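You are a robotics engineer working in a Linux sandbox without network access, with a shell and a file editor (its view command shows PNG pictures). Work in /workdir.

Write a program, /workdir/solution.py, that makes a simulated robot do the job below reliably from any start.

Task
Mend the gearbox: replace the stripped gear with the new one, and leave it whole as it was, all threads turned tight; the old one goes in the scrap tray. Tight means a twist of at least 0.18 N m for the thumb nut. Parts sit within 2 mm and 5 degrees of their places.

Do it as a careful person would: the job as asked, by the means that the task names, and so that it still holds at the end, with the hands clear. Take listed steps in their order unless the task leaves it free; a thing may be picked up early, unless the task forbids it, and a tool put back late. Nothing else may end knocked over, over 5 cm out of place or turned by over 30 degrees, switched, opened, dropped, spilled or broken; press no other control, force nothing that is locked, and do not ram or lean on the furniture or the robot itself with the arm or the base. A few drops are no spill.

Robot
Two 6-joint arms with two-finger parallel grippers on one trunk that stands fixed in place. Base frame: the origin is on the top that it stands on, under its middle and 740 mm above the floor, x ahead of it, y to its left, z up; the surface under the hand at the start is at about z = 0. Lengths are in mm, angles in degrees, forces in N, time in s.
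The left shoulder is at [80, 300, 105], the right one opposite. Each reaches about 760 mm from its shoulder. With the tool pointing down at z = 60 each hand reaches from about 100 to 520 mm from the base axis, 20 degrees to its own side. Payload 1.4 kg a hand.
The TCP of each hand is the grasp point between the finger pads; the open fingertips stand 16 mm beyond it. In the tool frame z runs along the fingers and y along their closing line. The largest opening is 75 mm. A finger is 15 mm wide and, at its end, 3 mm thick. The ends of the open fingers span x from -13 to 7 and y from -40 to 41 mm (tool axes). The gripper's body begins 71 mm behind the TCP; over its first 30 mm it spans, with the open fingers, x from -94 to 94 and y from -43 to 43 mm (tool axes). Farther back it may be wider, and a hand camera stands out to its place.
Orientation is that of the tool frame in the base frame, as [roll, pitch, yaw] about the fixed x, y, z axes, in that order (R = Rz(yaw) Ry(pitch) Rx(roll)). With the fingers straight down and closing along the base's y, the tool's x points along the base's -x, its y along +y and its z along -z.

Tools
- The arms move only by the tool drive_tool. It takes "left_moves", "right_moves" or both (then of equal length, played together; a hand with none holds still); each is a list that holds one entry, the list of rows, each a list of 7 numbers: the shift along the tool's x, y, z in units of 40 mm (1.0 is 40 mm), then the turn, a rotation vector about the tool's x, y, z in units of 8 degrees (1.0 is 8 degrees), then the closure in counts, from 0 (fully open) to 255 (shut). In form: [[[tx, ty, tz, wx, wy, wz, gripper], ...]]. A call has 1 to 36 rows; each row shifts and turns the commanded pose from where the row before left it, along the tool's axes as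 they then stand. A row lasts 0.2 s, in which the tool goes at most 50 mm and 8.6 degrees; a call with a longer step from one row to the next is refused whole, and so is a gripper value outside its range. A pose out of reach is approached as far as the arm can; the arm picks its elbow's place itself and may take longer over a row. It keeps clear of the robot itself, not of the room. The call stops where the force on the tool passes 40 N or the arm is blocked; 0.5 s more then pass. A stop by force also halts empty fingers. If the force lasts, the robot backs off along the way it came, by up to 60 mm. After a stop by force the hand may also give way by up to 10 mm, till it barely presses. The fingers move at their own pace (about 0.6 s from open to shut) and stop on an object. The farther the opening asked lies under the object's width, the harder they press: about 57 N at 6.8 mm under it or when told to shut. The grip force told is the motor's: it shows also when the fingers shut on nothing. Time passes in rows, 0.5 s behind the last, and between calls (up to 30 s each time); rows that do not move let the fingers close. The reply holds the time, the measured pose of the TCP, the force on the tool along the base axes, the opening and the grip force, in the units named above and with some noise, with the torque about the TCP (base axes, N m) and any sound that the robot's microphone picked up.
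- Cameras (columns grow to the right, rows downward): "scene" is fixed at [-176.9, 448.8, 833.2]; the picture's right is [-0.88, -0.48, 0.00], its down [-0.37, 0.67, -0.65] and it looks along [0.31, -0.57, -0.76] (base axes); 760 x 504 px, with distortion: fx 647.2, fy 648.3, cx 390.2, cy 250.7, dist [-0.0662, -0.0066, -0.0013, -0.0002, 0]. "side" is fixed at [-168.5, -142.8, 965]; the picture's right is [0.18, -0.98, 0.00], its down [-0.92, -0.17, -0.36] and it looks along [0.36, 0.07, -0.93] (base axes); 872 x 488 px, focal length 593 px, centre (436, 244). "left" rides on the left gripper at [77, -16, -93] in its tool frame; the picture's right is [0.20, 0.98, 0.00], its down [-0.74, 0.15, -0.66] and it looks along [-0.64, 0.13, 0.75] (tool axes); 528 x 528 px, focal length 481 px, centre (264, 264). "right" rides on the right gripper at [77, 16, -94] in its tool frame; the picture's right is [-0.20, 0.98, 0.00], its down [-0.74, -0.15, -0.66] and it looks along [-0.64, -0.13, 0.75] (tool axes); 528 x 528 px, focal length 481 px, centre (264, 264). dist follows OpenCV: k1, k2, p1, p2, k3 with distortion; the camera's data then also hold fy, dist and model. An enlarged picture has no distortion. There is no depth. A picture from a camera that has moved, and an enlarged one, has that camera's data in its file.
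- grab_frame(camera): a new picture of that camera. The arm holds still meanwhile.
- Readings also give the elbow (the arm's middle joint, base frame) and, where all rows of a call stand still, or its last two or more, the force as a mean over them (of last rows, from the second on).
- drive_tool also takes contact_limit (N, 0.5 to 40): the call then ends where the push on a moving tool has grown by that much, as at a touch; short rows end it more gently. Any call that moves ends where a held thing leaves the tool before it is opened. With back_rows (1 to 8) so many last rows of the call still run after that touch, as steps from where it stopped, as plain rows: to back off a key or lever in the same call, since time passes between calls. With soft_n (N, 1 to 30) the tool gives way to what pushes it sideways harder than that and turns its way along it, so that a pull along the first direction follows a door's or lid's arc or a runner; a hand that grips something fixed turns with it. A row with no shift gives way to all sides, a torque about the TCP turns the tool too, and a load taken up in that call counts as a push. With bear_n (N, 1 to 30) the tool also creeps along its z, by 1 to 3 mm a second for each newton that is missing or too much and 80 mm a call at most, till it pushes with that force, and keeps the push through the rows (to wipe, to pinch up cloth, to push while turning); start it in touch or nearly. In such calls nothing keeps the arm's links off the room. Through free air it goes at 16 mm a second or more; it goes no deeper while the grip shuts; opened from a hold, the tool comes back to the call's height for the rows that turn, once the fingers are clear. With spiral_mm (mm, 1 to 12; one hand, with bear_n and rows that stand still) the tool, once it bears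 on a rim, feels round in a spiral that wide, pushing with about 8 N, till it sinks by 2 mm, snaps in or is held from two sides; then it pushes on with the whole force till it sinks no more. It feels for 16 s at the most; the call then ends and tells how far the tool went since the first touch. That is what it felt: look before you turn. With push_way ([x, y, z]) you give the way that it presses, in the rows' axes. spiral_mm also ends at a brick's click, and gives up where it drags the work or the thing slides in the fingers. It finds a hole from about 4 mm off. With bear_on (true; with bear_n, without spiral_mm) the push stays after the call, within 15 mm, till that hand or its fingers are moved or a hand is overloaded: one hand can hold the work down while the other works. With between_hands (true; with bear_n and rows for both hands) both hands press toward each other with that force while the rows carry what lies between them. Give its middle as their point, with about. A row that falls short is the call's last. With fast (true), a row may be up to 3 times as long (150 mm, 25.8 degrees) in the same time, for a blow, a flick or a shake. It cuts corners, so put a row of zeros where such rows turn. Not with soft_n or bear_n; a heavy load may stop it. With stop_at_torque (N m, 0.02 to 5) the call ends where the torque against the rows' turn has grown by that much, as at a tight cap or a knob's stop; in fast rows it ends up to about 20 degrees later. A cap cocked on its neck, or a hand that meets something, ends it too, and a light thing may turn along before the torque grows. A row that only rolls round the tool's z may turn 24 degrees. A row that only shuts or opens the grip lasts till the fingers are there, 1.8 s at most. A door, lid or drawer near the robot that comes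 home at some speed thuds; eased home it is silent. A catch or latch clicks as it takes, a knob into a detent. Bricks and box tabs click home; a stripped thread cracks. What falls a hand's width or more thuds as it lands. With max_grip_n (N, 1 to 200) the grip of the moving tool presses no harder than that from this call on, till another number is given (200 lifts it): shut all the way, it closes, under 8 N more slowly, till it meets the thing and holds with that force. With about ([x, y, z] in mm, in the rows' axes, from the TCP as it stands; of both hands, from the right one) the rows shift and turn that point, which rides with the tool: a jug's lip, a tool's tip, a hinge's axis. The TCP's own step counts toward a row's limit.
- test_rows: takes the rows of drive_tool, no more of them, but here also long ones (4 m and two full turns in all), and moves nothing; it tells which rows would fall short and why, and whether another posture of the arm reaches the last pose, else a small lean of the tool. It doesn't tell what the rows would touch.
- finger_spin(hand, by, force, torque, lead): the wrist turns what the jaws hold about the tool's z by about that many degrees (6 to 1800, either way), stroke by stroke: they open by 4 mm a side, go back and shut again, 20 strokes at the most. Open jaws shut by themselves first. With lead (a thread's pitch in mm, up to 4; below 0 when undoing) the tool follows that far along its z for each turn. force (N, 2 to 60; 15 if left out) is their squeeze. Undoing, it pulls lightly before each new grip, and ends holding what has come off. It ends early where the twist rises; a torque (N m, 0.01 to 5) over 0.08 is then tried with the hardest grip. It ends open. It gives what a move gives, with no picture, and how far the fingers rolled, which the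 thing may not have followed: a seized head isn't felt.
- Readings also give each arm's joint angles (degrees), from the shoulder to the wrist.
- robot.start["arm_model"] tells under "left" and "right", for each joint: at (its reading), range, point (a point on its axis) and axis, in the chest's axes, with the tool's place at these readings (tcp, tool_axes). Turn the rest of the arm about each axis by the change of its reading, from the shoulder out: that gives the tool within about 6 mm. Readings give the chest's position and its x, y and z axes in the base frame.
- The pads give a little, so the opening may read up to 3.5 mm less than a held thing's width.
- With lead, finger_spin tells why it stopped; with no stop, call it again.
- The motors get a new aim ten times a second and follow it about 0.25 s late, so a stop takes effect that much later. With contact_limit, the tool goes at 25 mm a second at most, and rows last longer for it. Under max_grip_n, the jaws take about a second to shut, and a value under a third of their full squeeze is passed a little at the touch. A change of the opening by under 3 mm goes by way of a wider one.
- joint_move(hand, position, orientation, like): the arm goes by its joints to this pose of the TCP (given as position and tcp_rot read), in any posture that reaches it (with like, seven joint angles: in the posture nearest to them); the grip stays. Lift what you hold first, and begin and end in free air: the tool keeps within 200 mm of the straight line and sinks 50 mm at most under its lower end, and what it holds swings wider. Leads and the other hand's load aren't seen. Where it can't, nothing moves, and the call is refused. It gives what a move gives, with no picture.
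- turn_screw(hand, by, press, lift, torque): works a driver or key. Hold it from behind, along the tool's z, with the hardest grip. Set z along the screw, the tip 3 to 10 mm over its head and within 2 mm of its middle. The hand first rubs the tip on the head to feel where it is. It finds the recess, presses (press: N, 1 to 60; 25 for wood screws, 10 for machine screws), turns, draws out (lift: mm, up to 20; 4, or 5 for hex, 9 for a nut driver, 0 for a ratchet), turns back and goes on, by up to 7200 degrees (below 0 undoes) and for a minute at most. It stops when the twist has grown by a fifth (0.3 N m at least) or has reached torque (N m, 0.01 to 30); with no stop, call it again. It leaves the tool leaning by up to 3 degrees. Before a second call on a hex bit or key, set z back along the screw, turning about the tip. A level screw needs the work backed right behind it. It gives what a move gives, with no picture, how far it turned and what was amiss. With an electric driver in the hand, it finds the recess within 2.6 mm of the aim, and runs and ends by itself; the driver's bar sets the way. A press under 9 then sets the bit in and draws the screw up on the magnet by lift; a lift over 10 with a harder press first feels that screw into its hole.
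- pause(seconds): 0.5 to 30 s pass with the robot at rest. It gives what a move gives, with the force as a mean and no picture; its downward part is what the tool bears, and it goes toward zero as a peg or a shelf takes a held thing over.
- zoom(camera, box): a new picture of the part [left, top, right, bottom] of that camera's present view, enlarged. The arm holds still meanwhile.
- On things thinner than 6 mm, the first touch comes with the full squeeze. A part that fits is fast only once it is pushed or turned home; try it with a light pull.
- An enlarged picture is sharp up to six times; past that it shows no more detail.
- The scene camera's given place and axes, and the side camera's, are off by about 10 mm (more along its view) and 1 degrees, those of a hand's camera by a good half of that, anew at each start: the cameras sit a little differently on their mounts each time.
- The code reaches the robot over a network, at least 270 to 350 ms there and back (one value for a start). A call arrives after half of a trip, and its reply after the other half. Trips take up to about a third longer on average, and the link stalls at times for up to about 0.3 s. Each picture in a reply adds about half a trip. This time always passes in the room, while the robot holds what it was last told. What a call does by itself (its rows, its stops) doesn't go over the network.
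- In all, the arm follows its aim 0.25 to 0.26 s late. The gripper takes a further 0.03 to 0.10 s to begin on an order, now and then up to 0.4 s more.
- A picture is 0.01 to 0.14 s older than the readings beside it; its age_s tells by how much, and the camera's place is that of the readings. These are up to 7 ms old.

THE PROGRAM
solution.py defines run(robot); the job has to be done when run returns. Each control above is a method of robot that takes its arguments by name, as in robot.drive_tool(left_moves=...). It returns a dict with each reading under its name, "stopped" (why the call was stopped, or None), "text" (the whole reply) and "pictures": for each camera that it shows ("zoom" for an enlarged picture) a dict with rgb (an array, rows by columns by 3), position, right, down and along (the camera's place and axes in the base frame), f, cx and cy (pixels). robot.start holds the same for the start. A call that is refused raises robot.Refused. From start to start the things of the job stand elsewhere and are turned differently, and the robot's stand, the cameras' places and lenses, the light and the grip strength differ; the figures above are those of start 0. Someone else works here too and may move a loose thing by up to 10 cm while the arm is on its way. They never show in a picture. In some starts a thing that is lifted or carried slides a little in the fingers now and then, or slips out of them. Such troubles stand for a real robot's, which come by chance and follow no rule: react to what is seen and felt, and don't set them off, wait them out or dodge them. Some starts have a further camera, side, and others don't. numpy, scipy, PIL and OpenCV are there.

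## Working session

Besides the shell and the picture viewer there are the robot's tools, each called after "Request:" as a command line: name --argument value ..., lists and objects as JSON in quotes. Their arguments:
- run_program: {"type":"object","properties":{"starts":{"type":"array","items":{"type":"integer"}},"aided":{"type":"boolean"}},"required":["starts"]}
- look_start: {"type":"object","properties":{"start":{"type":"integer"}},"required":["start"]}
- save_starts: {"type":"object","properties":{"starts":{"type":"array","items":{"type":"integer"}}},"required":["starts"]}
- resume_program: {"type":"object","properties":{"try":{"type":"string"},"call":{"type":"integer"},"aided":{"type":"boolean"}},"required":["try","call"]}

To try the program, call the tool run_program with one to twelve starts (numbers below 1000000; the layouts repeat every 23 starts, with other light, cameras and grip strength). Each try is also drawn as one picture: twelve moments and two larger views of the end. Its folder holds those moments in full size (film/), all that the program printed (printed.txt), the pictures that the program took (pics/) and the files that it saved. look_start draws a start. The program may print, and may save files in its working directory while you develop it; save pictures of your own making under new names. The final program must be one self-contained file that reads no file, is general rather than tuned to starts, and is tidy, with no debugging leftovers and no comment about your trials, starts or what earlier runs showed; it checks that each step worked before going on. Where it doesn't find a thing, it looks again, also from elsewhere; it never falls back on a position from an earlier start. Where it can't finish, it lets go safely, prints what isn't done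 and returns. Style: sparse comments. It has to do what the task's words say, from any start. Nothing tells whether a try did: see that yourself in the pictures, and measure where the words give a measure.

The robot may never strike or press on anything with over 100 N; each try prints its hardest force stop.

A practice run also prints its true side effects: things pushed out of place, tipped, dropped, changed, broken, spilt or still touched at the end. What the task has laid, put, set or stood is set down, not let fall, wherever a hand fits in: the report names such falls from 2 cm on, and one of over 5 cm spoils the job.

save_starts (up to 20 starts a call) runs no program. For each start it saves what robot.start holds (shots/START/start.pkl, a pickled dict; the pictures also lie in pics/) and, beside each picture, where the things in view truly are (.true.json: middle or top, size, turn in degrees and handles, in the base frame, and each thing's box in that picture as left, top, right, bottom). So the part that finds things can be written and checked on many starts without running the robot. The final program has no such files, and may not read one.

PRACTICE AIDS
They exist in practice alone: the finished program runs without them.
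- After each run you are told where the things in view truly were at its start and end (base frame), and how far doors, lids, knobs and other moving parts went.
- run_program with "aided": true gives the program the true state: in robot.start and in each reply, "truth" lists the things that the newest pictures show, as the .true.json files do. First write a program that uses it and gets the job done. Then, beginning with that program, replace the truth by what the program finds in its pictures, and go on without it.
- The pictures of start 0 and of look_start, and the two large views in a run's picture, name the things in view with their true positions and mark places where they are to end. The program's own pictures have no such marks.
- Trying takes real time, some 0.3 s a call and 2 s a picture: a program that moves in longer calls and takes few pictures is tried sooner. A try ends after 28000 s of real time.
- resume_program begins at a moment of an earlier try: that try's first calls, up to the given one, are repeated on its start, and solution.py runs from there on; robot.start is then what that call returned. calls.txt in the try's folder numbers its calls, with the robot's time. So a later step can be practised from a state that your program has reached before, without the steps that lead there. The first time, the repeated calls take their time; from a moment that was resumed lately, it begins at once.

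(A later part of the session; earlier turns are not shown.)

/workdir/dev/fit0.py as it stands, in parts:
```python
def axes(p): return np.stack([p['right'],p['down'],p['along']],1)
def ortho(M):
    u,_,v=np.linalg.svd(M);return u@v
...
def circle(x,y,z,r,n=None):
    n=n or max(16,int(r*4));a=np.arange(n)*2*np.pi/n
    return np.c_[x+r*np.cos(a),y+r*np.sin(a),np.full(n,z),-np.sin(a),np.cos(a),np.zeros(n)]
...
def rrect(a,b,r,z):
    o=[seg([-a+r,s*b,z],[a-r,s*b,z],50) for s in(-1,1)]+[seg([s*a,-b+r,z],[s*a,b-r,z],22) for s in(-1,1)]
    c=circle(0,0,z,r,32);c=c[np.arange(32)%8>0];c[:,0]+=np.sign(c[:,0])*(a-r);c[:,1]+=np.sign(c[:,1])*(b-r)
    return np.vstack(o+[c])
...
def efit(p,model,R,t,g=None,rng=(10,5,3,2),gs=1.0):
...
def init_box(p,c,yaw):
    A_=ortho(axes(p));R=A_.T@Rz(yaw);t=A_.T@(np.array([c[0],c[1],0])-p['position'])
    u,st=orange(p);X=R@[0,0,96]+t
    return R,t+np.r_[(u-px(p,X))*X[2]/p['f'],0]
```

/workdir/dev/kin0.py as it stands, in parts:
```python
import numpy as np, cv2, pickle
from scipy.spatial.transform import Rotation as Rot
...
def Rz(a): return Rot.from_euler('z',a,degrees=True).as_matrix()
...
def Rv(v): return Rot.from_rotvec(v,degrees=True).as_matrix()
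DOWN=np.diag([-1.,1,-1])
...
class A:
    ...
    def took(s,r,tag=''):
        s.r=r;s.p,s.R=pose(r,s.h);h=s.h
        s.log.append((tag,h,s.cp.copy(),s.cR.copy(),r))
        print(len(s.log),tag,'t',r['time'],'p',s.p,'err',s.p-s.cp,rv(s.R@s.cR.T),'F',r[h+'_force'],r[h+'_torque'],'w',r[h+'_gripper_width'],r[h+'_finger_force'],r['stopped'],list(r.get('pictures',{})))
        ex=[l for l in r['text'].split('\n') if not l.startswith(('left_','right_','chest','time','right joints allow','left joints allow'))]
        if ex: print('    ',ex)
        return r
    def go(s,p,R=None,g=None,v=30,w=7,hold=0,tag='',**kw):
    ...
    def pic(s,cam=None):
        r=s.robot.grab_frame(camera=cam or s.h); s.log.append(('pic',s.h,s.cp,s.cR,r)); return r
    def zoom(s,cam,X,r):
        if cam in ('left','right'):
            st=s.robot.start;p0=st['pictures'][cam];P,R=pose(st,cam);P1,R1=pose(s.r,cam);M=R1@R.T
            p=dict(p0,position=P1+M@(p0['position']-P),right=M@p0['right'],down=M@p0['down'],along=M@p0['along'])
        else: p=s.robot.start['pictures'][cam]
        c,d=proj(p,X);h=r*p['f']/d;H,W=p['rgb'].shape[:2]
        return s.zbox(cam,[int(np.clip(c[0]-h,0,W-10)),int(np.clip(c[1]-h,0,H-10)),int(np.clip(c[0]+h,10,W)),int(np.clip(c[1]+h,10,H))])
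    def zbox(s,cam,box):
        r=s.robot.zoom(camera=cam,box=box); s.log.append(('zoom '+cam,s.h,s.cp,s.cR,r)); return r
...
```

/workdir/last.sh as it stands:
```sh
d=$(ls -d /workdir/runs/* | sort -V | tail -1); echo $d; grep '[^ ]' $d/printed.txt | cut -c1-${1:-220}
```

View /workdir/v/a.png

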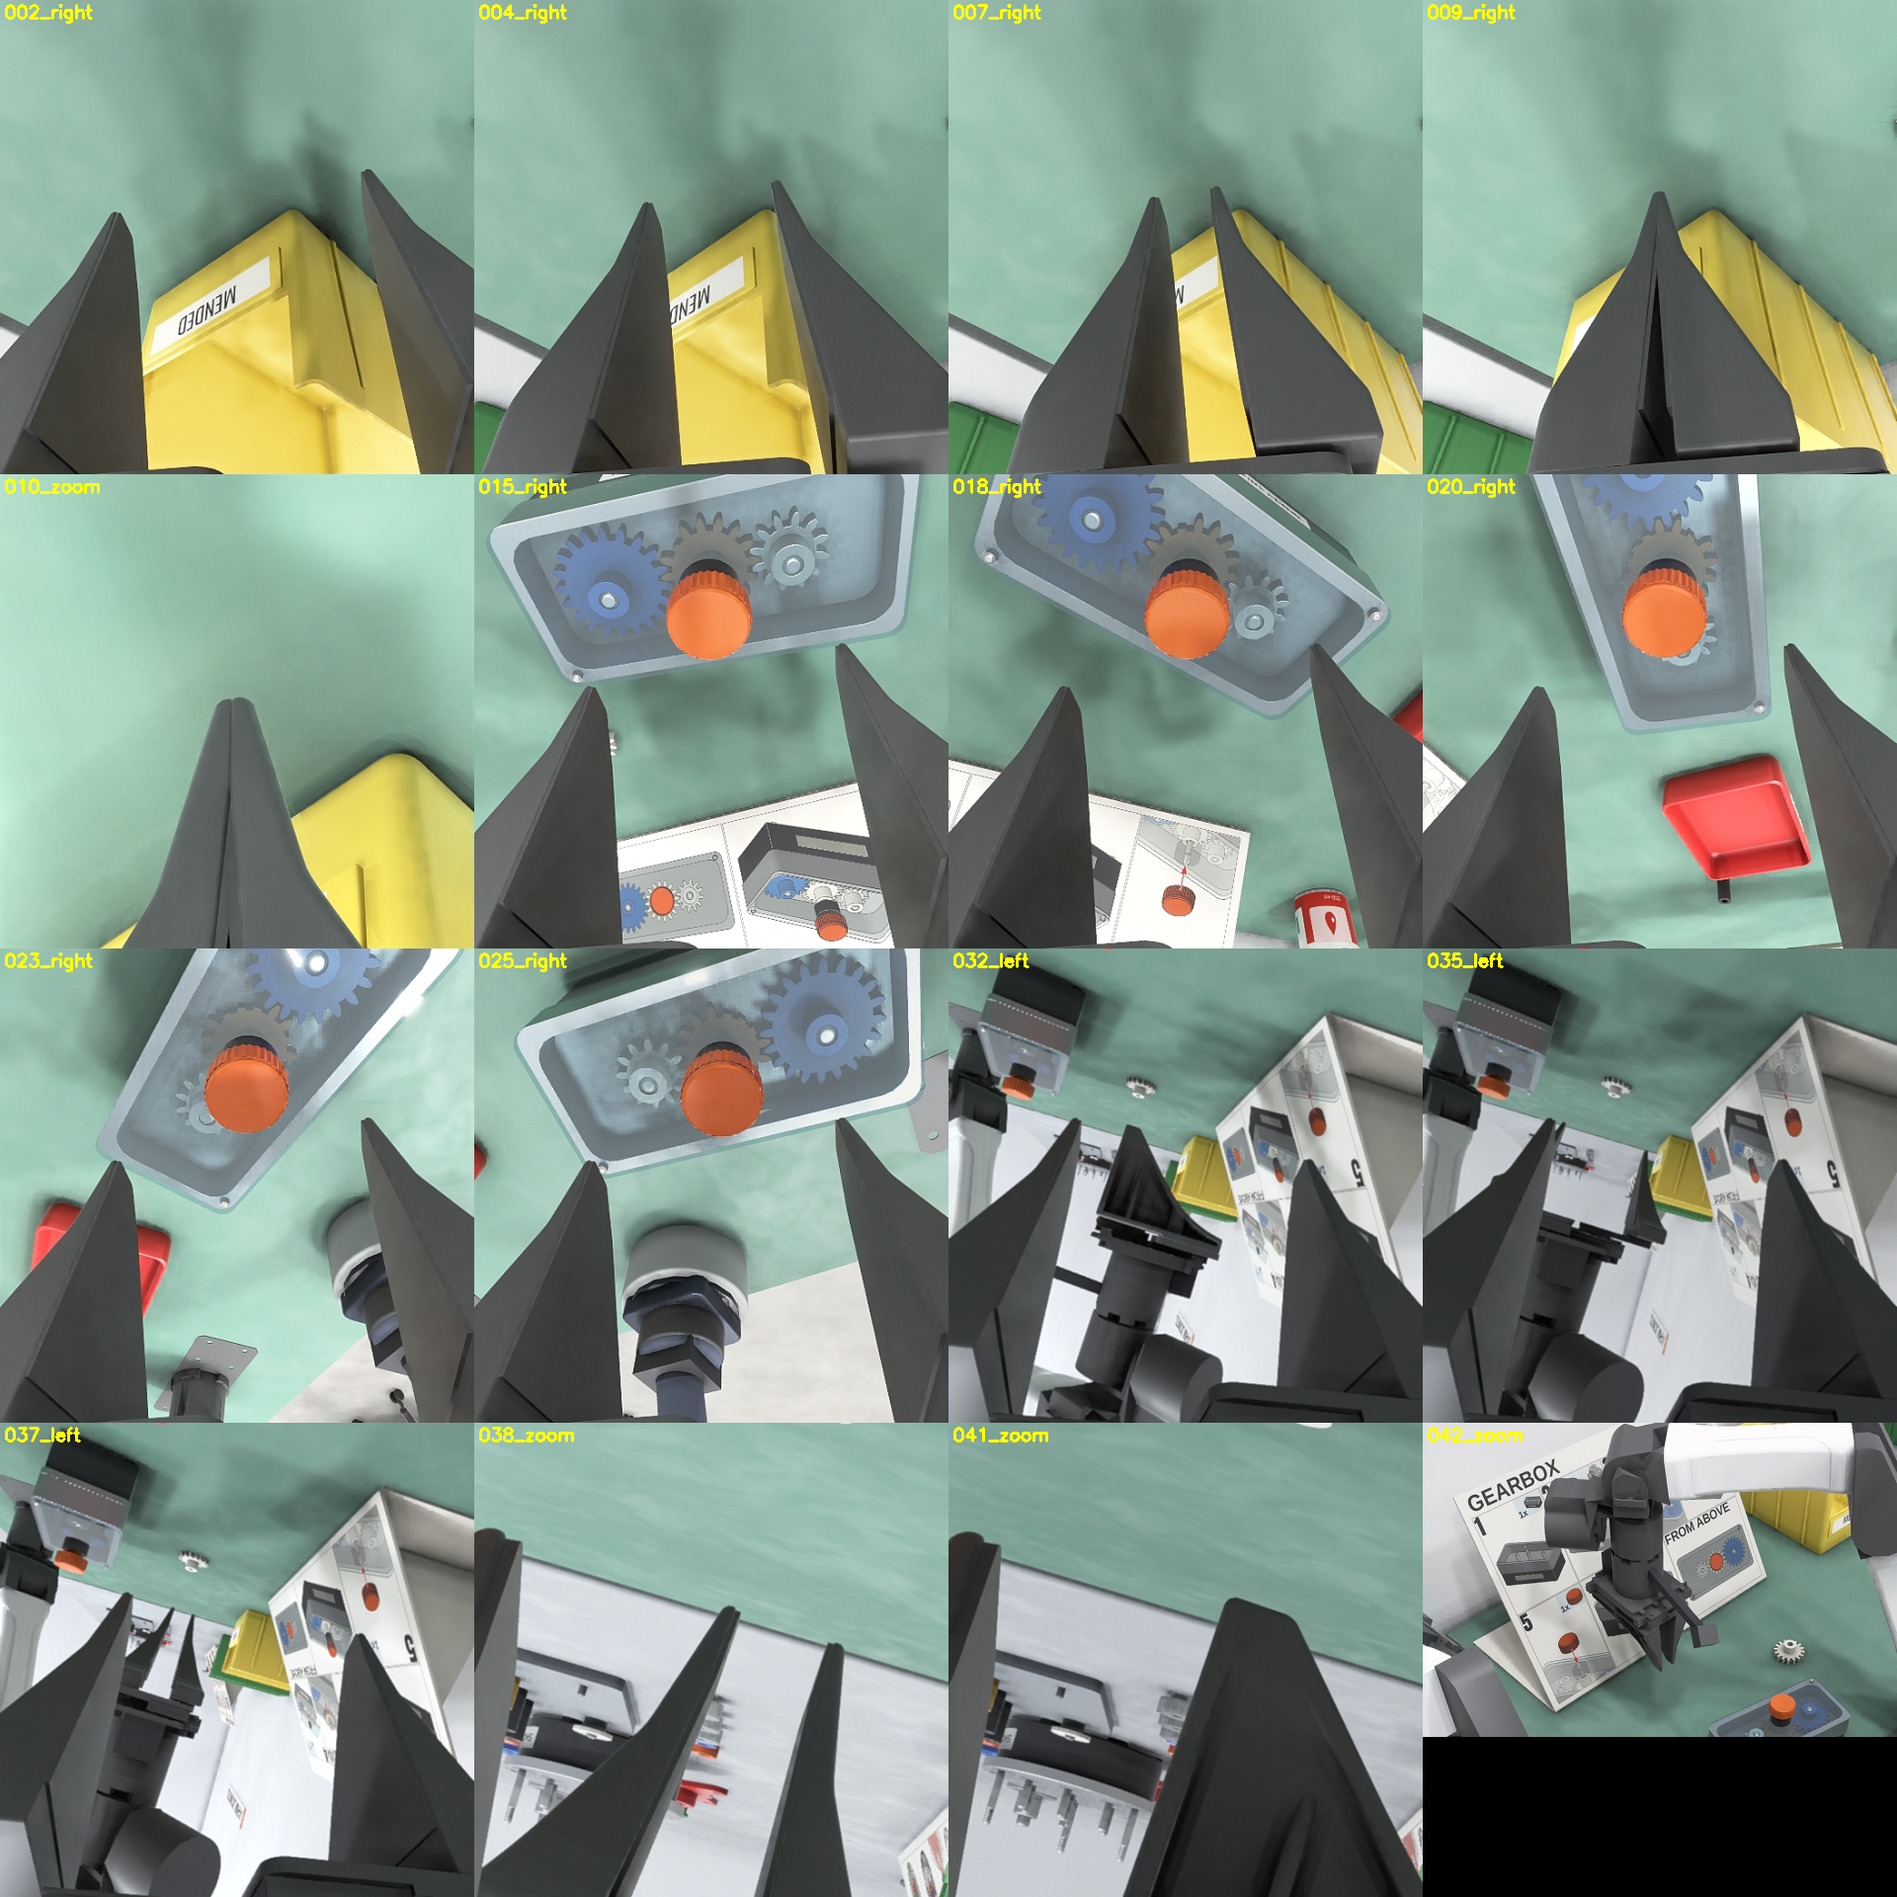

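```bash
cd /workdir; cat >> dev/fit0.py <<'E'
def boxmodel(nut=True):
    return np.vstack([rrect(82,40,8.2,68),rrect(77.4,33.2,12.6,68),circle(-35.5,0,66,8.9),circle(45.5,0,66,8.9)]+([circle(0,0,102,15.1)] if nut else []))
def seebox(a,c=None,y=None,prev=None,nut=True):
    p=a.pic()['pictures'][a.h];A_=ortho(axes(p))
    if prev is None: R,t=init_box(p,c,y);rng=(25,15,8,5,3,2)
    else: R,t=A_.T@prev[0],A_.T@(prev[1]-p['position']);rng=(12,8,5,3,2)
    M=boxmodel(nut);R,t,_,sc=efit(p,lambda g:M,R,t,rng=rng)
    R,t=A_@R,A_@t+p['position'];print('box',sc,t+R@[0,0,90],R[:,2]*57.3,np.degrees(np.arctan2(R[1,0],R[0,0])))
    return R,t
def settle(a,p,R,**kw):
    a.go(p,R,**kw)
    for i in range(2):
        if np.linalg.norm(a.p-p)<.7: break
        a.go(a.cp+(p-a.p)*.8)
E
cat > dev/e1.py <<'E'
def exp(robot,log):
    T={t['name']:t for t in robot.start['truth']}
    a=A(robot,'right',log)
    c=np.array(T['thumb nut']['centre']);y=T['wrist gearbox']['yaw']
    a.go([c[0],c[1],150],Rz(10)@DOWN)
    B=seebox(a,c,y)
    Rt=lambda: B[0]@Rz(10-y)@DOWN
    settle(a,B[1]+B[0]@[0,0,125],Rt(),g=90);B=seebox(a,prev=B)
    settle(a,B[1]+B[0]@[0,0,104],Rt());B=seebox(a,prev=B)
    a.zoom('side',c,120)
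    for k in range(6):
        r=a.took(robot.finger_spin(hand='right',by=-300,force=40,lead=-1.25),'spin')
        B=seebox(a,prev=B);print([t for t in log[-1][-1]['truth'] if t['name'] in('thumb nut','wrist gearbox')])
        if r['right_finger_force']>5: break
    a.zoom('scene',c,120)
E
cat dev/kin0.py dev/fit0.py dev/e1.py > solution.py
```

```text
(no output)
```

Request:
run_program --starts '[9]' --aided true

```text
start 9: the program ran to its end; ended at 203 s after 21 calls; force stops 0; side effects: none; picture: runs/007_start9/film.png
truly, at the start (base frame, mm): wrist gearbox middle [171.0, -123.0, 46.0], turned -101.0 degrees; steel pinion middle [178.0, -89.0, 56.0], turned -86.0 degrees; output gear middle [162.0, -168.0, 56.0], turned -92.0 degrees; new gear middle [288.0, -278.0, 10.0], turned -74.0 degrees; clear cover middle [171.0, -123.0, 76.0], turned -101.0 degrees; thumb nut middle [171.0, -123.0, 93.0], turned -101.0 degrees; stripped gear middle [171.0, -123.0, 56.0], turned -101.0 degrees; scrap tray top [210.0, 130.0, 4.0], turned -90.0 degrees; lid middle [525.0, 190.0, 153.0], turned -80.0 degrees; penetrating oil can middle [525.0, 190.0, 81.0], turned -80.0 degrees; leaflet middle [520.0, -168.0, 133.0], turned -89.0 degrees; spacer sleeve middle [260.0, 240.0, 15.0], turned -80.0 degrees; scrap tray middle [210.0, 130.0, 15.0], turned -90.0 degrees; parts bin middle [525.0, -560.0, 63.0], turned -90.0 degrees; parts bin middle [525.0, 680.0, 63.0], turned -93.0 degrees
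truly, at the end (base frame, mm): wrist gearbox middle [170.0, -122.0, 46.0], turned -100.0 degrees; steel pinion middle [175.0, -87.0, 56.0], turned -85.0 degrees; output gear middle [162.0, -167.0, 56.0], turned -91.0 degrees; new gear middle [288.0, -278.0, 10.0], turned -74.0 degrees; clear cover middle [170.0, -122.0, 76.0], turned -100.0 degrees; thumb nut middle [170.0, -122.0, 98.0], turned -98.0 degrees; stripped gear middle [170.0, -122.0, 56.0], turned -100.0 degrees; scrap tray top [210.0, 130.0, 4.0], turned -90.0 degrees; lid middle [525.0, 190.0, 153.0], turned -80.0 degrees; penetrating oil can middle [525.0, 190.0, 81.0], turned -80.0 degrees; spacer sleeve middle [260.0, 240.0, 15.0], turned -80.0 degrees; scrap tray middle [210.0, 130.0, 15.0], turned -90.0 degrees; leaflet middle [520.0, -168.0, 133.0], turned -89.0 degrees; parts bin middle [525.0, 680.0, 63.0], turned -93.0 degrees
] w 46.6 0.1 None []
     ['fingers rolled: -300.0', 'strokes: 3']
box 0.3354268508489462 [ 170.94 -119.12   79.65] [-8.7  -5.78 56.34] -99.37568996866176
[{'name': 'wrist gearbox', 'centre': [170.0, -122.0, 46.0], 'size': [164.0, 80.0, 91.0], 'yaw': -100.0, 'tilt': 0, 'foot_top_z': [0.0, 91.0]}, {'name': 'thumb nut', 'centre': [170.0, -122.0, 97.0], 'size': [32.0, 32.0, 18.0], 'yaw': -37.0, 'tilt': 0, 'foot_top_z': [88.0, 106.0]}]
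19 spin t 202.2 p [ 169.  -122.7   94.2] err [ -3.2    0.4  -10.78] [ 2.41  0.18 -2.5 ] F [-0.2, 0.1, 0.1] [-0.05, -0.02, -0.04] w 46.6 0.1 None []
     ['fingers rolled: -300.0', 'strokes: 4']
box 0.4282826874888987 [ 173.44 -121.64   81.96] [-3.44 -5.79 56.9 ] -96.36930786156083
[{'name': 'wrist gearbox', 'centre': [170.0, -122.0, 46.0], 'size': [164.0, 80.0, 91.0], 'yaw': -100.0, 'tilt': 0, 'foot_top_z': [0.0, 91.0]}, {'name': 'thumb nut', 'centre': [170.0, -122.0, 98.0], 'size': [32.0, 32.0, 18.0], 'yaw': -98.0, 'tilt': 0, 'foot_top_z': [89.0, 107.0]}]
```

```bash
cd /workdir; sh last.sh 400
```

```text
/workdir/runs/007_start9
1  t 2.7 p [ 171.7 -122.5  149.7] err [ 0.7  0.5 -0.3] [0.06 0.21 0.3 ] F [-1.1, 0.0, -0.3] [0.04, -0.04, 0.01] w 75.2 0.1 None []
box 0.7966477096518382 [ 171.62 -123.15   90.93] [ 1.75 -1.1  57.26] -100.03788636922874
3  t 4.3 p [ 173.2 -124.7  125.6] err [ 0.52 -0.88 -0.31] [-0.05 -0.32  0.01] F [0.4, 0.5, 0.6] [-0.05, 0.03, 0.01] w 48.9 0.0 None []
4  t 5.5 p [ 172.8 -124.   125.6] err [ 0.53 -0.88 -0.56] [-0.05 -0.32  0.11] F [-0.7, -0.9, 0.2] [-0.04, -0.02, -0.04] w 48.9 0.1 None []
box 0.7785972167029351 [ 171.78 -122.79   90.99] [ 1.72 -1.29 57.26] -99.89169803579136
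6  t 7.2 p [ 172.5 -123.6  105.1] err [ 0.3  -0.5   0.12] [-0.13 -0.37 -0.04] F [1.2, 0.9, 0.7] [-0.05, 0.04, -0.03] w 48.9 0.0 None []
box 0.7068583381709223 [ 172.4  -123.23   91.05] [ 1.57 -1.27 57.26] -99.85154556615666
9 spin t 32.6 p [ 170.6 -123.3  100.6] err [-1.6  -0.2  -4.38] [  4.77  -2.26 119.98] F [-0.7, -0.6, -0.2] [0.01, 0.0, -0.03] w 47.4 0.0 None []
     ['fingers rolled: -300.0', 'strokes: 3']
box 0.40074903790281885 [ 173.05 -127.14   95.4 ] [-3.17  0.61 57.21] -99.82340893342162
[{'name': 'wrist gearbox', 'centre': [171.0, -123.0, 46.0], 'size': [164.0, 80.0, 91.0], 'yaw': -101.0, 'tilt': 0, 'foot_top_z': [0.0, 91.0]}, {'name': 'thumb nut', 'centre': [171.0, -123.0, 94.0], 'size': [32.0, 32.0, 18.0], 'yaw': -159.0, 'tilt': 0, 'foot_top_z': [85.0, 103.0]}]
11 spin t 66.6 p [ 171.1 -124.1  100.4] err [-1.1  -1.   -4.58] [ 3.07 -0.99 59.24] F [-0.7, 0.2, -0.5] [0.01, 0.02, -0.01] w 46.2 0.1 None []
     ['fingers rolled: -300.0', 'strokes: 3']
box 0.36380731772335806 [ 173.78 -118.2    87.26] [-6.78  0.17 56.9 ] -99.83405697188371
[{'name': 'wrist gearbox', 'centre': [171.0, -123.0, 46.0], 'size': [164.0, 80.0, 91.0], 'yaw': -101.0, 'tilt': 0, 'foot_top_z': [0.0, 91.0]}, {'name': 'thumb nut', 'centre': [171.0, -123.0, 95.0], 'size': [32.0, 32.0, 18.0], 'yaw': 142.0, 'tilt': 0, 'foot_top_z': [86.0, 104.0]}]
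13 spin t 102.0 p [ 171.3 -124.2   99.6] err [-0.9  -1.1  -5.38] [ 1.8   0.19 -1.79] F [0.0, -0.2, -0.1] [0.01, -0.02, -0.07] w 47.2 0.2 None []
     ['fingers rolled: -300.0', 'strokes: 4']
box 0.4236969112224784 [ 174.78 -119.39   81.1 ] [-5.96 -0.67 56.98] -99.45261343731983
[{'name': 'wrist gearbox', 'centre': [171.0, -123.0, 46.0], 'size': [164.0, 80.0, 91.0], 'yaw': -101.0, 'tilt': 0, 'foot_top_z': [0.0, 91.0]}, {'name': 'thumb nut', 'centre': [171.0, -123.0, 96.0], 'size': [32.0, 32.0, 18.0], 'yaw': 82.0, 'tilt': 0, 'foot_top_z': [87.0, 105.0]}]
15 spin t 127.5 p [ 170.  -123.    96.5] err [-2.2   0.1  -8.48] [  5.95  -4.55 118.17] F [-0.1, -0.3, 0.6] [0.02, -0.02, -0.02] w 47.1 0.0 None []
     ['fingers rolled: -300.0', 'strokes: 3']
box 0.3278137488925808 [ 170.52 -119.53   77.92] [-10.94  -3.08  56.16] -100.40878208991533
[{'name': 'wrist gearbox', 'centre': [171.0, -123.0, 46.0], 'size': [164.0, 80.0, 91.0], 'yaw': -101.0, 'tilt': 0, 'foot_top_z': [0.0, 91.0]}, {'name': 'thumb nut', 'centre': [171.0, -123.0, 96.0], 'size': [32.0, 32.0, 18.0], 'yaw': 23.0, 'tilt': 0, 'foot_top_z': [87.0, 105.0]}]
17 spin t 163.3 p [ 169.2 -120.5   95.5] err [-3.    2.6  -9.48] [ 5.55 -2.2  57.96] F [0.8, 1.4, 0.2] [0.01, -0.03, -0.01] w 46.6 0.1 None []
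     ['fingers rolled: -300.0', 'strokes: 3']
box 0.3354268508489462 [ 170.94 -119.12   79.65] [-8.7  -5.78 56.34] -99.37568996866176
[{'name': 'wrist gearbox', 'centre': [170.0, -122.0, 46.0], 'size': [164.0, 80.0, 91.0], 'yaw': -100.0, 'tilt': 0, 'foot_top_z': [0.0, 91.0]}, {'name': 'thumb nut', 'centre': [170.0, -122.0, 97.0], 'size': [32.0, 32.0, 18.0], 'yaw': -37.0, 'tilt': 0, 'foot_top_z': [88.0, 106.0]}]
19 spin t 202.2 p [ 169.  -122.7   94.2] err [ -3.2    0.4  -10.78] [ 2.41  0.18 -2.5 ] F [-0.2, 0.1, 0.1] [-0.05, -0.02, -0.04] w 46.6 0.1 None []
     ['fingers rolled: -300.0', 'strokes: 4']
box 0.4282826874888987 [ 173.44 -121.64   81.96] [-3.44 -5.79 56.9 ] -96.36930786156083
[{'name': 'wrist gearbox', 'centre': [170.0, -122.0, 46.0], 'size': [164.0, 80.0, 91.0], 'yaw': -100.0, 'tilt': 0, 'foot_top_z': [0.0, 91.0]}, {'name': 'thumb nut', 'centre': [170.0, -122.0, 98.0], 'size': [32.0, 32.0, 18.0], 'yaw': -98.0, 'tilt': 0, 'foot_top_z': [89.0, 107.0]}]
```

```bash
cd /workdir; cat > dev/e1.py <<'E'
def tr(r,*names): print('   T',[(t['name'],t['centre'],t['yaw'],t['tilt']) for t in r['truth'] if t['name'] in names and 'centre' in t])
def G(w): return int(np.clip(255*(1-w/75),0,255))
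def exp(robot,log):
    T={t['name']:t for t in robot.start['truth']}
    a=A(robot,'right',log)
    c=np.array(T['thumb nut']['centre']);y=T['wrist gearbox']['yaw']
    a.go([c[0],c[1],150],Rz(0)@DOWN)
    B=seebox(a,c,y)
    Rt=lambda: B[0]@Rz(0-y)@DOWN
    settle(a,B[1]+B[0]@[0,0,125],Rt(),g=G(44));B=seebox(a,prev=B)
    settle(a,B[1]+B[0]@[0,0,104],Rt());B=seebox(a,prev=B)
    for k in range(20):
        rows=[[0,0,0,0,0,0,255]]+[[0,0,-20/360/40,0,0,-2.5,255]]*6
        if k>=14:
            a.took(robot.drive_tool(right_moves=[rows+[[0,0,-3/40,0,0,0,255]]+[[0,0,0,0,0,0,255]]*3]),'pull');tr(a.r,'thumb nut','wrist gearbox')
            rows=[[0,0,3/40,0,0,0,255]]
        rows+=[[0,0,0,0,0,0,255],[0,0,0,0,0,0,G(42)]]+[[0,0,0,0,0,2.5,G(42)]]*6
        a.cp=a.cp-a.cR[:,2]/3
        a.took(robot.drive_tool(right_moves=[rows]),'stroke %d'%k)
        if k%3==2: tr(a.r,'thumb nut','wrist gearbox')
    a.pic()
    a.go(a.cp,g=255,hold=1);a.pic()
    a.go(a.cp+[0,0,25],contact_limit=6);tr(a.r,'thumb nut','wrist gearbox');a.pic()
    a.zoom('scene',c,50)
    print(repr(a.cp),repr(a.cR))
E
cat dev/kin0.py dev/fit0.py dev/e1.py > solution.py
```

```text
(no output)
```

Request:
run_program --starts '[9]' --aided true

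```text
start 9: the program ran to its end; ended at 110 s after 39 calls; force stops 0; side effects: none; picture: runs/008_start9/film.png
truly, at the start (base frame, mm): wrist gearbox middle [171.0, -123.0, 46.0], turned -101.0 degrees; steel pinion middle [178.0, -89.0, 56.0], turned -86.0 degrees; output gear middle [162.0, -168.0, 56.0], turned -92.0 degrees; new gear middle [288.0, -278.0, 10.0], turned -74.0 degrees; clear cover middle [171.0, -123.0, 76.0], turned -101.0 degrees; thumb nut middle [171.0, -123.0, 93.0], turned -101.0 degrees; stripped gear middle [171.0, -123.0, 56.0], turned -101.0 degrees; scrap tray top [210.0, 130.0, 4.0], turned -90.0 degrees; lid middle [525.0, 190.0, 153.0], turned -80.0 degrees; penetrating oil can middle [525.0, 190.0, 81.0], turned -80.0 degrees; leaflet middle [520.0, -168.0, 133.0], turned -89.0 degrees; spacer sleeve middle [260.0, 240.0, 15.0], turned -80.0 degrees; scrap tray middle [210.0, 130.0, 15.0], turned -90.0 degrees; parts bin middle [525.0, -560.0, 63.0], turned -90.0 degrees; parts bin middle [525.0, 680.0, 63.0], turned -93.0 degrees
truly, at the end (base frame, mm): wrist gearbox middle [170.0, -121.0, 46.0], turned -100.0 degrees; steel pinion middle [177.0, -87.0, 56.0], turned -85.0 degrees; output gear middle [162.0, -166.0, 56.0], turned -91.0 degrees; new gear middle [288.0, -278.0, 10.0], turned -74.0 degrees; clear cover middle [170.0, -121.0, 76.0], turned -100.0 degrees; thumb nut middle [409.0, -253.0, 9.0], turned 120.0 degrees; stripped gear middle [170.0, -121.0, 56.0], turned -100.0 degrees; scrap tray top [210.0, 130.0, 4.0], turned -90.0 degrees; lid middle [525.0, 190.0, 153.0], turned -80.0 degrees; penetrating oil can middle [525.0, 190.0, 81.0], turned -80.0 degrees; spacer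 sleeve middle [260.0, 240.0, 15.0], turned -80.0 degrees; scrap tray middle [210.0, 130.0, 15.0], turned -90.0 degrees; leaflet middle [520.0, -168.0, 133.0], turned -89.0 degrees; parts bin middle [525.0, 680.0, 63.0], turned -93.0 degrees
.5] err [0.81 0.56 4.66] [ 0.05 -0.06  0.2 ] F [0.5, 0.2, 0.6] [-0.02, 0.02, 0.03] w 41.7 0.0 None []
32 pull t 101.1 p [ 172.7 -122.5  119.9] err [0.21 0.86 8.06] [  3.44  -2.41 119.56] F [-0.1, -0.5, -0.3] [0.0, 0.02, 0.0] w 0.0 41.2 None []
   T [('wrist gearbox', [170.0, -121.0, 46.0], -100.0, 0), ('thumb nut', [409.0, -253.0, 9.0], 120.0, 180)]
33 stroke 19 t 104.1 p [ 173.4 -122.9  117.2] err [0.9  0.46 5.03] [ 0.05 -0.06  0.3 ] F [0.2, 0.3, 0.9] [0.03, 0.01, 0.0] w 42.3 0.1 None []
35  t 106.2 p [ 173.5 -122.9  117.3] err [1.   0.46 5.13] [ 0.05 -0.06  0.1 ] F [0.5, 0.5, 0.5] [0.0, -0.02, 0.01] w 0.0 41.7 None []
37  t 108.5 p [ 173.2 -123.3  142.3] err [0.7  0.06 5.13] [ 0.05 -0.16  0.1 ] F [0.0, -0.5, -0.2] [0.02, -0.01, 0.02] w 0.0 42.2 None []
   T [('wrist gearbox', [170.0, -121.0, 46.0], -100.0, 0), ('thumb nut', [409.0, -253.0, 9.0], 120.0, 180)]
array([ 172.5 , -123.36,  137.17]) array([[-1.  , -0.02, -0.03],
       [-0.02,  1.  ,  0.02],
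       [ 0.03,  0.02, -1.  ]])
```

```bash
cd /workdir; sh last.sh 170
```

```text
/workdir/runs/008_start9
1  t 2.7 p [ 170.9 -121.7  150.2] err [-0.1  1.3  0.2] [ 0.5  0.2 -0. ] F [-0.2, 1.1, 0.5] [0.04, -0.03, 0.01] w 75.2 0.1 None []
box 0.807300242078404 [ 171.81 -123.58   90.97] [ 1.61 -1.01 57.27] -99.95100524778418
3  t 4.8 p [ 173.  -124.6  125.8] err [ 0.2  -0.41 -0.15] [-0.13 -0.1  -0.07] F [0.5, 0.4, 0.5] [-0.05, 0.02, 0.02] w 43.9 0.0 None []
box 0.7773981622805604 [ 172.34 -123.45   91.2 ] [ 1.68 -1.22 57.26] -100.03336876498706
5  t 6.3 p [ 173.3 -124.4  104.8] err [ 0.55 -0.65 -0.39] [-0.35 -0.16  0.01] F [-0.3, 0.8, 1.4] [-0.02, -0.01, -0.03] w 43.9 0.0 None []
6  t 7.4 p [ 173.2 -123.5  105. ] err [ 0.89 -0.28 -0.51] [-0.45 -0.06  0.11] F [-1.3, 0.4, -1.2] [0.0, -0.01, -0.03] w 43.9 0.1 None []
box 0.7326295858026111 [ 172.52 -123.78   91.08] [ 1.56 -1.15 57.27] -99.94857646347549
8 stroke 0 t 12.1 p [ 173.8 -122.8  105.9] err [1.48 0.43 0.06] [ 0.15  0.05 -0.1 ] F [-0.8, -0.3, -0.1] [0.0, 0.0, 0.0] w 42.2 0.0 None []
9 stroke 1 t 16.4 p [ 173.  -123.1  106.4] err [0.67 0.14 0.23] [ 0.15 -0.05  0.3 ] F [0.7, 0.1, 0.7] [-0.01, 0.0, 0.01] w 41.8 0.1 None []
10 stroke 2 t 20.7 p [ 172.6 -122.8  107.3] err [0.26 0.44 0.79] [ 0.05 -0.16  0.2 ] F [0.9, 1.3, 0.2] [-0.02, -0.03, 0.03] w 41.7 0.0 None []
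   T [('wrist gearbox', [171.0, -123.0, 46.0], -101.0, 0), ('thumb nut', [171.0, -123.0, 94.0], -106.0, 0)]
11 stroke 3 t 24.7 p [ 173.  -122.8  107.2] err [0.65 0.45 0.36] [0.05 0.04 0.1 ] F [0.2, -0.3, 0.4] [0.0, 0.01, -0.02] w 42.2 0.1 None []
12 stroke 4 t 29.1 p [ 172.6 -122.7  108.3] err [0.24 0.56 1.13] [-0.05 -0.16  0.1 ] F [0.4, 1.4, 0.1] [-0.03, 0.03, -0.01] w 42.2 0.0 None []
13 stroke 5 t 33.5 p [ 172.7 -123.3  108.9] err [ 0.33 -0.03  1.39] [-0.05 -0.06  0.2 ] F [-0.6, -1.3, -0.1] [0.03, 0.02, 0.04] w 42.2 0.0 None []
   T [('wrist gearbox', [171.0, -123.0, 46.0], -101.0, 0), ('thumb nut', [171.0, -123.0, 95.0], -108.0, 0)]
14 stroke 6 t 37.7 p [ 173.6 -122.5  109.6] err [1.22 0.77 1.76] [-0.05 -0.06  0.2 ] F [0.3, 0.7, 0.7] [-0.02, -0.02, 0.0] w 42.2 0.0 None []
15 stroke 7 t 42.1 p [ 173.4 -122.2  110.5] err [1.01 1.08 2.33] [-0.15 -0.16  0.2 ] F [0.0, 0.4, -0.3] [0.0, -0.01, 0.0] w 42.0 0.0 None []
16 stroke 8 t 46.3 p [ 173.5 -122.8  111.1] err [1.1  0.49 2.59] [0.05 0.04 0.1 ] F [-0.9, -1.1, 0.5] [0.01, -0.02, -0.01] w 42.3 0.0 None []
   T [('wrist gearbox', [171.0, -123.0, 46.0], -101.0, 0), ('thumb nut', [171.0, -123.0, 96.0], -110.0, 0)]
17 stroke 9 t 50.5 p [ 173.2 -122.7  111.6] err [0.79 0.59 2.76] [0.05 0.04 0.1 ] F [0.1, 0.3, -0.1] [0.01, -0.02, 0.0] w 42.3 0.0 None []
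18 stroke 10 t 54.8 p [ 173.4 -122.6  111.7] err [0.98 0.7  2.53] [-0.15 -0.06  0.1 ] F [0.9, 1.1, -0.2] [0.03, -0.01, 0.01] w 42.4 0.1 None []
19 stroke 11 t 58.8 p [ 173.  -122.6  112.6] err [0.57 0.71 3.09] [0.05 0.04 0.2 ] F [-1.2, -0.1, 0.0] [0.01, -0.04, -0.01] w 42.4 0.0 None []
   T [('wrist gearbox', [171.0, -123.0, 46.0], -101.0, 0), ('thumb nut', [171.0, -123.0, 97.0], -113.0, 0)]
20 stroke 12 t 63.0 p [ 173.4 -123.3  113.6] err [0.96 0.01 3.76] [ 0.05 -0.06  0.1 ] F [1.1, -0.2, 0.9] [-0.02, 0.03, 0.01] w 42.7 0.0 None []
21 stroke 13 t 67.3 p [ 173.  -123.2  113.6] err [0.55 0.12 3.43] [0.15 0.15 0.2 ] F [-0.5, -1.4, -1.8] [-0.02, 0.0, 0.04] w 42.7 0.1 None []
22 pull t 70.5 p [ 170.1 -122.   112.6] err [-2.35  1.32  2.43] [  4.75  -1.78 119.14] F [0.7, -1.7, -11.2] [0.0, -0.16, -0.04] w 30.9 54.1 None []
   T [('wrist gearbox', [171.0, -123.0, 46.0], -101.0, 0), ('thumb nut', [171.0, -123.0, 98.0], -116.0, 0)]
23 stroke 14 t 73.3 p [ 173.1 -123.4  114.4] err [ 0.64 -0.07  3.89] [ 0.05 -0.06  0.1 ] F [-0.4, 0.3, 0.0] [-0.03, 0.02, 0.02] w 41.9 0.1 None []
   T [('wrist gearbox', [171.0, -123.0, 46.0], -101.0, 0), ('thumb nut', [171.0, -123.0, 98.0], -115.0, 0)]
24 pull t 76.5 p [ 169.9 -122.3  113.8] err [-2.56  1.03  3.29] [  4.64  -1.98 119.44] F [2.3, 0.1, -8.5] [-0.12, 0.17, -0.02] w 30.7 54.4 None []
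   T [('wrist gearbox', [171.0, -123.0, 46.0], -101.0, 0), ('thumb nut', [171.0, -123.0, 98.0], 4.0, 0)]
25 stroke 15 t 79.5 p [ 173.5 -122.9  114.8] err [1.03 0.44 3.96] [ 0.15 -0.05  0.2 ] F [0.2, -0.5, 0.3] [0.01, -0.01, 0.0] w 41.7 0.2 None []
26 pull t 82.7 p [ 169.5 -120.7  114.3] err [-2.97  2.64  3.46] [  5.12  -2.11 119.33] F [0.6, 0.0, -11.9] [-0.03, -0.12, -0.04] w 30.5 53.9 None []
   T [('wrist gearbox', [171.0, -122.0, 46.0], -101.0, 0), ('thumb nut', [171.0, -122.0, 99.0], 123.0, 0)]
27 stroke 16 t 85.5 p [ 173.5 -122.3  115.4] err [1.02 1.04 4.23] [ 0.05 -0.06  0.2 ] F [0.4, 0.5, 0.5] [0.04, 0.01, 0.0] w 41.5 0.1 None []
28 pull t 88.8 p [ 169.3 -120.4  114.4] err [-3.18  2.94  3.23] [  5.45  -2.02 119.43] F [-1.2, -0.8, -12.6] [-0.05, -0.07, -0.03] w 30.8 54.1 None []
   T [('wrist gearbox', [170.0, -121.0, 46.0], -100.0, 0), ('thumb nut', [170.0, -121.0, 99.0], -117.0, 0)]
29 stroke 17 t 91.7 p [ 173.5 -123.   116.1] err [1.02 0.35 4.6 ] [-0.05  0.04  0.  ] F [0.3, 0.3, 0.0] [0.02, 0.04, -0.02] w 41.7 0.1 None []
   T [('wrist gearbox', [170.0, -121.0, 46.0], -100.0, 0), ('thumb nut', [170.0, -121.0, 99.0], -117.0, 0)]
30 pull t 94.9 p [ 171.8 -121.6  118.8] err [-0.68  1.75  7.3 ] [  4.02  -2.86 119.84] F [-0.5, 0.3, 0.1] [-0.03, 0.02, 0.0] w 30.8 54.0 None []
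   T [('wrist gearbox', [170.0, -121.0, 46.0], -100.0, 0), ('thumb nut', [173.0, -123.0, 103.0], 3.0, 1)]
31 stroke 18 t 97.8 p [ 173.3 -122.8  116.5] err [0.81 0.56 4.66] [ 0.05 -0.06  0.2 ] F [0.5, 0.2, 0.6] [-0.02, 0.02, 0.03] w 41.7 0.0 None []
32 pull t 101.1 p [ 172.7 -122.5  119.9] err [0.21 0.86 8.06] [  3.44  -2.41 119.56] F [-0.1, -0.5, -0.3] [0.0, 0.02, 0.0] w 0.0 41.2 None []
   T [('wrist gearbox', [170.0, -121.0, 46.0], -100.0, 0), ('thumb nut', [409.0, -253.0, 9.0], 120.0, 180)]
33 stroke 19 t 104.1 p [ 173.4 -122.9  117.2] err [0.9  0.46 5.03] [ 0.05 -0.06  0.3 ] F [0.2, 0.3, 0.9] [0.03, 0.01, 0.0] w 42.3 0.1 None []
35  t 106.2 p [ 173.5 -122.9  117.3] err [1.   0.46 5.13] [ 0.05 -0.06  0.1 ] F [0.5, 0.5, 0.5] [0.0, -0.02, 0.01] w 0.0 41.7 None []
37  t 108.5 p [ 173.2 -123.3  142.3] err [0.7  0.06 5.13] [ 0.05 -0.16  0.1 ] F [0.0, -0.5, -0.2] [0.02, -0.01, 0.02] w 0.0 42.2 None []
   T [('wrist gearbox', [170.0, -121.0, 46.0], -100.0, 0), ('thumb nut', [409.0, -253.0, 9.0], 120.0, 180)]
array([ 172.5 , -123.36,  137.17]) array([[-1.  , -0.02, -0.03],
       [-0.02,  1.  ,  0.02],
       [ 0.03,  0.02, -1.  ]])
```

```bash
cd /workdir; sed -i "s/^import numpy as np, cv2, pickle/import numpy as np, cv2, pickle, time\nT0=time.time()/; s/print(len(s.log),tag,'t',r\['time'\]/print(len(s.log),tag,'rt',int(time.time()-T0),'t',r['time']/" dev/kin0.py
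cat > dev/e1.py <<'E'
def tr(r,*names): print('   T',[(t['name'],t['centre'],t['yaw'],t['tilt']) for t in r['truth'] if t['name'] in names and 'centre' in t])
def G(w): return int(np.clip(255*(1-w/75),0,255))
def exp(robot,log):
    a=A(robot,'right',log);a.g=255
    y=-100
    a.go(a.cp+[0,0,25]);a.go(a.cp,Rz(0)@DOWN);a.pic()
    a.go([180,-520,140],Rz(-60)@DOWN);a.go([180,-520,32])
    a.go([180,-520,10],contact_limit=4,v=3,tag='touch');tr(a.r,'thumb nut');a.go(a.cp,tag='still');a.cp=a.p.copy()
    a.go(a.cp,g=G(50));a.go(a.cp+[0,0,45]);a.pic();a.go(a.cp+[0,0,80])
    a.go([171,-122,150],Rz(-10)@DOWN)
    B=(Rv([1.15,1.56,0])@Rz(-99),np.array([169,-120,1.]))
    B=seebox(a,prev=B,nut=False)
    Rt=lambda: B[0]@Rz(90)@DOWN
    settle(a,B[1]+B[0]@[0,0,112],Rt(),g=G(40));B=seebox(a,prev=B,nut=False)
    settle(a,B[1]+B[0]@[0,0,90],Rt());a.zbox('right',[170,120,340,290])
    a.go(a.cp,g=255,tag='grip');a.pic()
    a.go(a.cp+B[0][:,2]*12);tr(a.r,'clear cover','wrist gearbox');a.pic()
    a.go(a.cp+B[0][:,2]*18);tr(a.r,'clear cover','wrist gearbox');a.pic()
    a.go([300,-430,130],Rz(-30)@Rv([1.15,1.56,0])@DOWN);a.go([300,-430,34])
    a.go([300,-430,12],contact_limit=4,v=3,tag='touch');tr(a.r,'clear cover');a.cp=a.p.copy()
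    a.go(a.cp,g=G(50));a.go(a.cp+[0,0,55]);a.pic();a.go(a.cp+[0,0,60])
    settle(a,B[1]+B[0]@[0,0,125],Rt(),g=G(32));B=seebox(a,prev=B,nut=False)
    a.zbox('right',[150,10,370,230])
    settle(a,B[1]+B[0]@[0,0,72],Rt());a.pic()
    a.go(a.cp,g=255,tag='grip')
    a.go(a.cp+B[0][:,2]*25);tr(a.r,'stripped gear','wrist gearbox')
    a.go(a.cp+B[0][:,2]*28);tr(a.r,'stripped gear','wrist gearbox');a.pic()
    a.go([205,70,120],Rz(70)@DOWN);a.go([210,125,75]);a.go([210,125,42])
    a.go([210,125,20],contact_limit=4,v=3,tag='touch');tr(a.r,'stripped gear');a.cp=a.p.copy()
    a.go(a.cp,g=G(40));a.go(a.cp+[0,0,45]);a.go([205,70,120])
    settle(a,B[1]+B[0]@[0,0,125],Rt(),g=0);B=seebox(a,prev=B,nut=False)
    a.zbox('right',[150,10,370,230])
E
cat dev/kin0.py dev/fit0.py dev/e1.py > solution.py
```

```text
(no output)
```

Request:
resume_program --try "008_start9" --call 30 --aided true

```text
start 9: the program ran to its end; ended at 174 s after 59 calls; force stops 2, the hardest at 51 N; side effects: none; picture: runs/009_start9/film.png
truly, at the start (base frame, mm): wrist gearbox middle [171.0, -123.0, 46.0], turned -101.0 degrees; steel pinion middle [178.0, -89.0, 56.0], turned -86.0 degrees; output gear middle [162.0, -168.0, 56.0], turned -92.0 degrees; new gear middle [288.0, -278.0, 10.0], turned -74.0 degrees; clear cover middle [171.0, -123.0, 76.0], turned -101.0 degrees; thumb nut middle [171.0, -123.0, 93.0], turned -101.0 degrees; stripped gear middle [171.0, -123.0, 56.0], turned -101.0 degrees; scrap tray top [210.0, 130.0, 4.0], turned -90.0 degrees; lid middle [525.0, 190.0, 153.0], turned -80.0 degrees; penetrating oil can middle [525.0, 190.0, 81.0], turned -80.0 degrees; leaflet middle [520.0, -168.0, 133.0], turned -89.0 degrees; spacer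 sleeve middle [260.0, 240.0, 15.0], turned -80.0 degrees; scrap tray middle [210.0, 130.0, 15.0], turned -90.0 degrees; parts bin middle [525.0, -560.0, 63.0], turned -90.0 degrees; parts bin middle [525.0, 680.0, 63.0], turned -93.0 degrees
truly, at the end (base frame, mm): wrist gearbox middle [307.0, -435.0, 55.0], turned -123.0 degrees; steel pinion middle [325.0, -406.0, 70.0], turned -108.0 degrees; output gear middle [282.0, -474.0, 59.0], turned -114.0 degrees; new gear middle [343.0, -374.0, 10.0], turned -108.0 degrees; clear cover middle [305.0, -438.0, 85.0], turned -123.0 degrees; thumb nut middle [177.0, -521.0, 9.0], turned -178.0 degrees; stripped gear middle [306.0, -436.0, 65.0], turned -123.0 degrees; scrap tray top [196.0, 130.0, 4.0], turned -90.0 degrees; lid middle [525.0, 190.0, 153.0], turned -80.0 degrees; penetrating oil can middle [525.0, 190.0, 81.0], turned -80.0 degrees; spacer sleeve middle [260.0, 240.0, 15.0], turned -80.0 degrees; scrap tray middle [196.0, 130.0, 15.0], turned -90.0 degrees; leaflet middle [520.0, -168.0, 133.0], turned -89.0 degrees; parts bin middle [525.0, 680.0, 63.0], turned -93.0 degrees
.9 p [207.7  94.9  50.4] err [  2.7  24.9 -69.6] [-6.58 -3.61  1.24] F [-0.1, -0.5, -0.2] [0.01, 0.03, 0.01] w 40.2 0.2 None []
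     ['right hand out of reach, approached as far as the arm can: row 1 (row 1: joint 4 at its end (1 is at the shoulder); short by 18.0 mm and 0.0 degrees)', 'stops so far: 2, the hardest at 51 N']
55  rt 347 t 170.1 p [ 173.2 -101.2   75.7] err [  3.61  25.16 -47.39] [-6.43 -3.34  0.89] F [-0.1, 0.7, -0.6] [0.0, 0.02, 0.02] w 75.0 0.1 None []
     ['stops so far: 2, the hardest at 51 N']
56  rt 349 t 171.3 p [ 167.2 -116.8  115.3] err [  0.5   29.69 -45.71] [-6.42 -3.23  0.79] F [-0.2, 0.3, -0.3] [-0.01, 0.03, 0.0] w 75.0 0.0 None []
     ['stops so far: 2, the hardest at 51 N']
57  rt 349 t 172.4 p [ 169.8 -123.4  121.6] err [  1.19  30.74 -45.64] [-6.42 -3.23  0.69] F [0.0, 0.2, 0.2] [0.0, 0.01, -0.03] w 75.0 0.1 None []
     ['stops so far: 2, the hardest at 51 N']
box 0.08678333370819419 [ 170.66 -123.73   88.25] [ 0.87  1.84 57.26] -101.66485060426506
```

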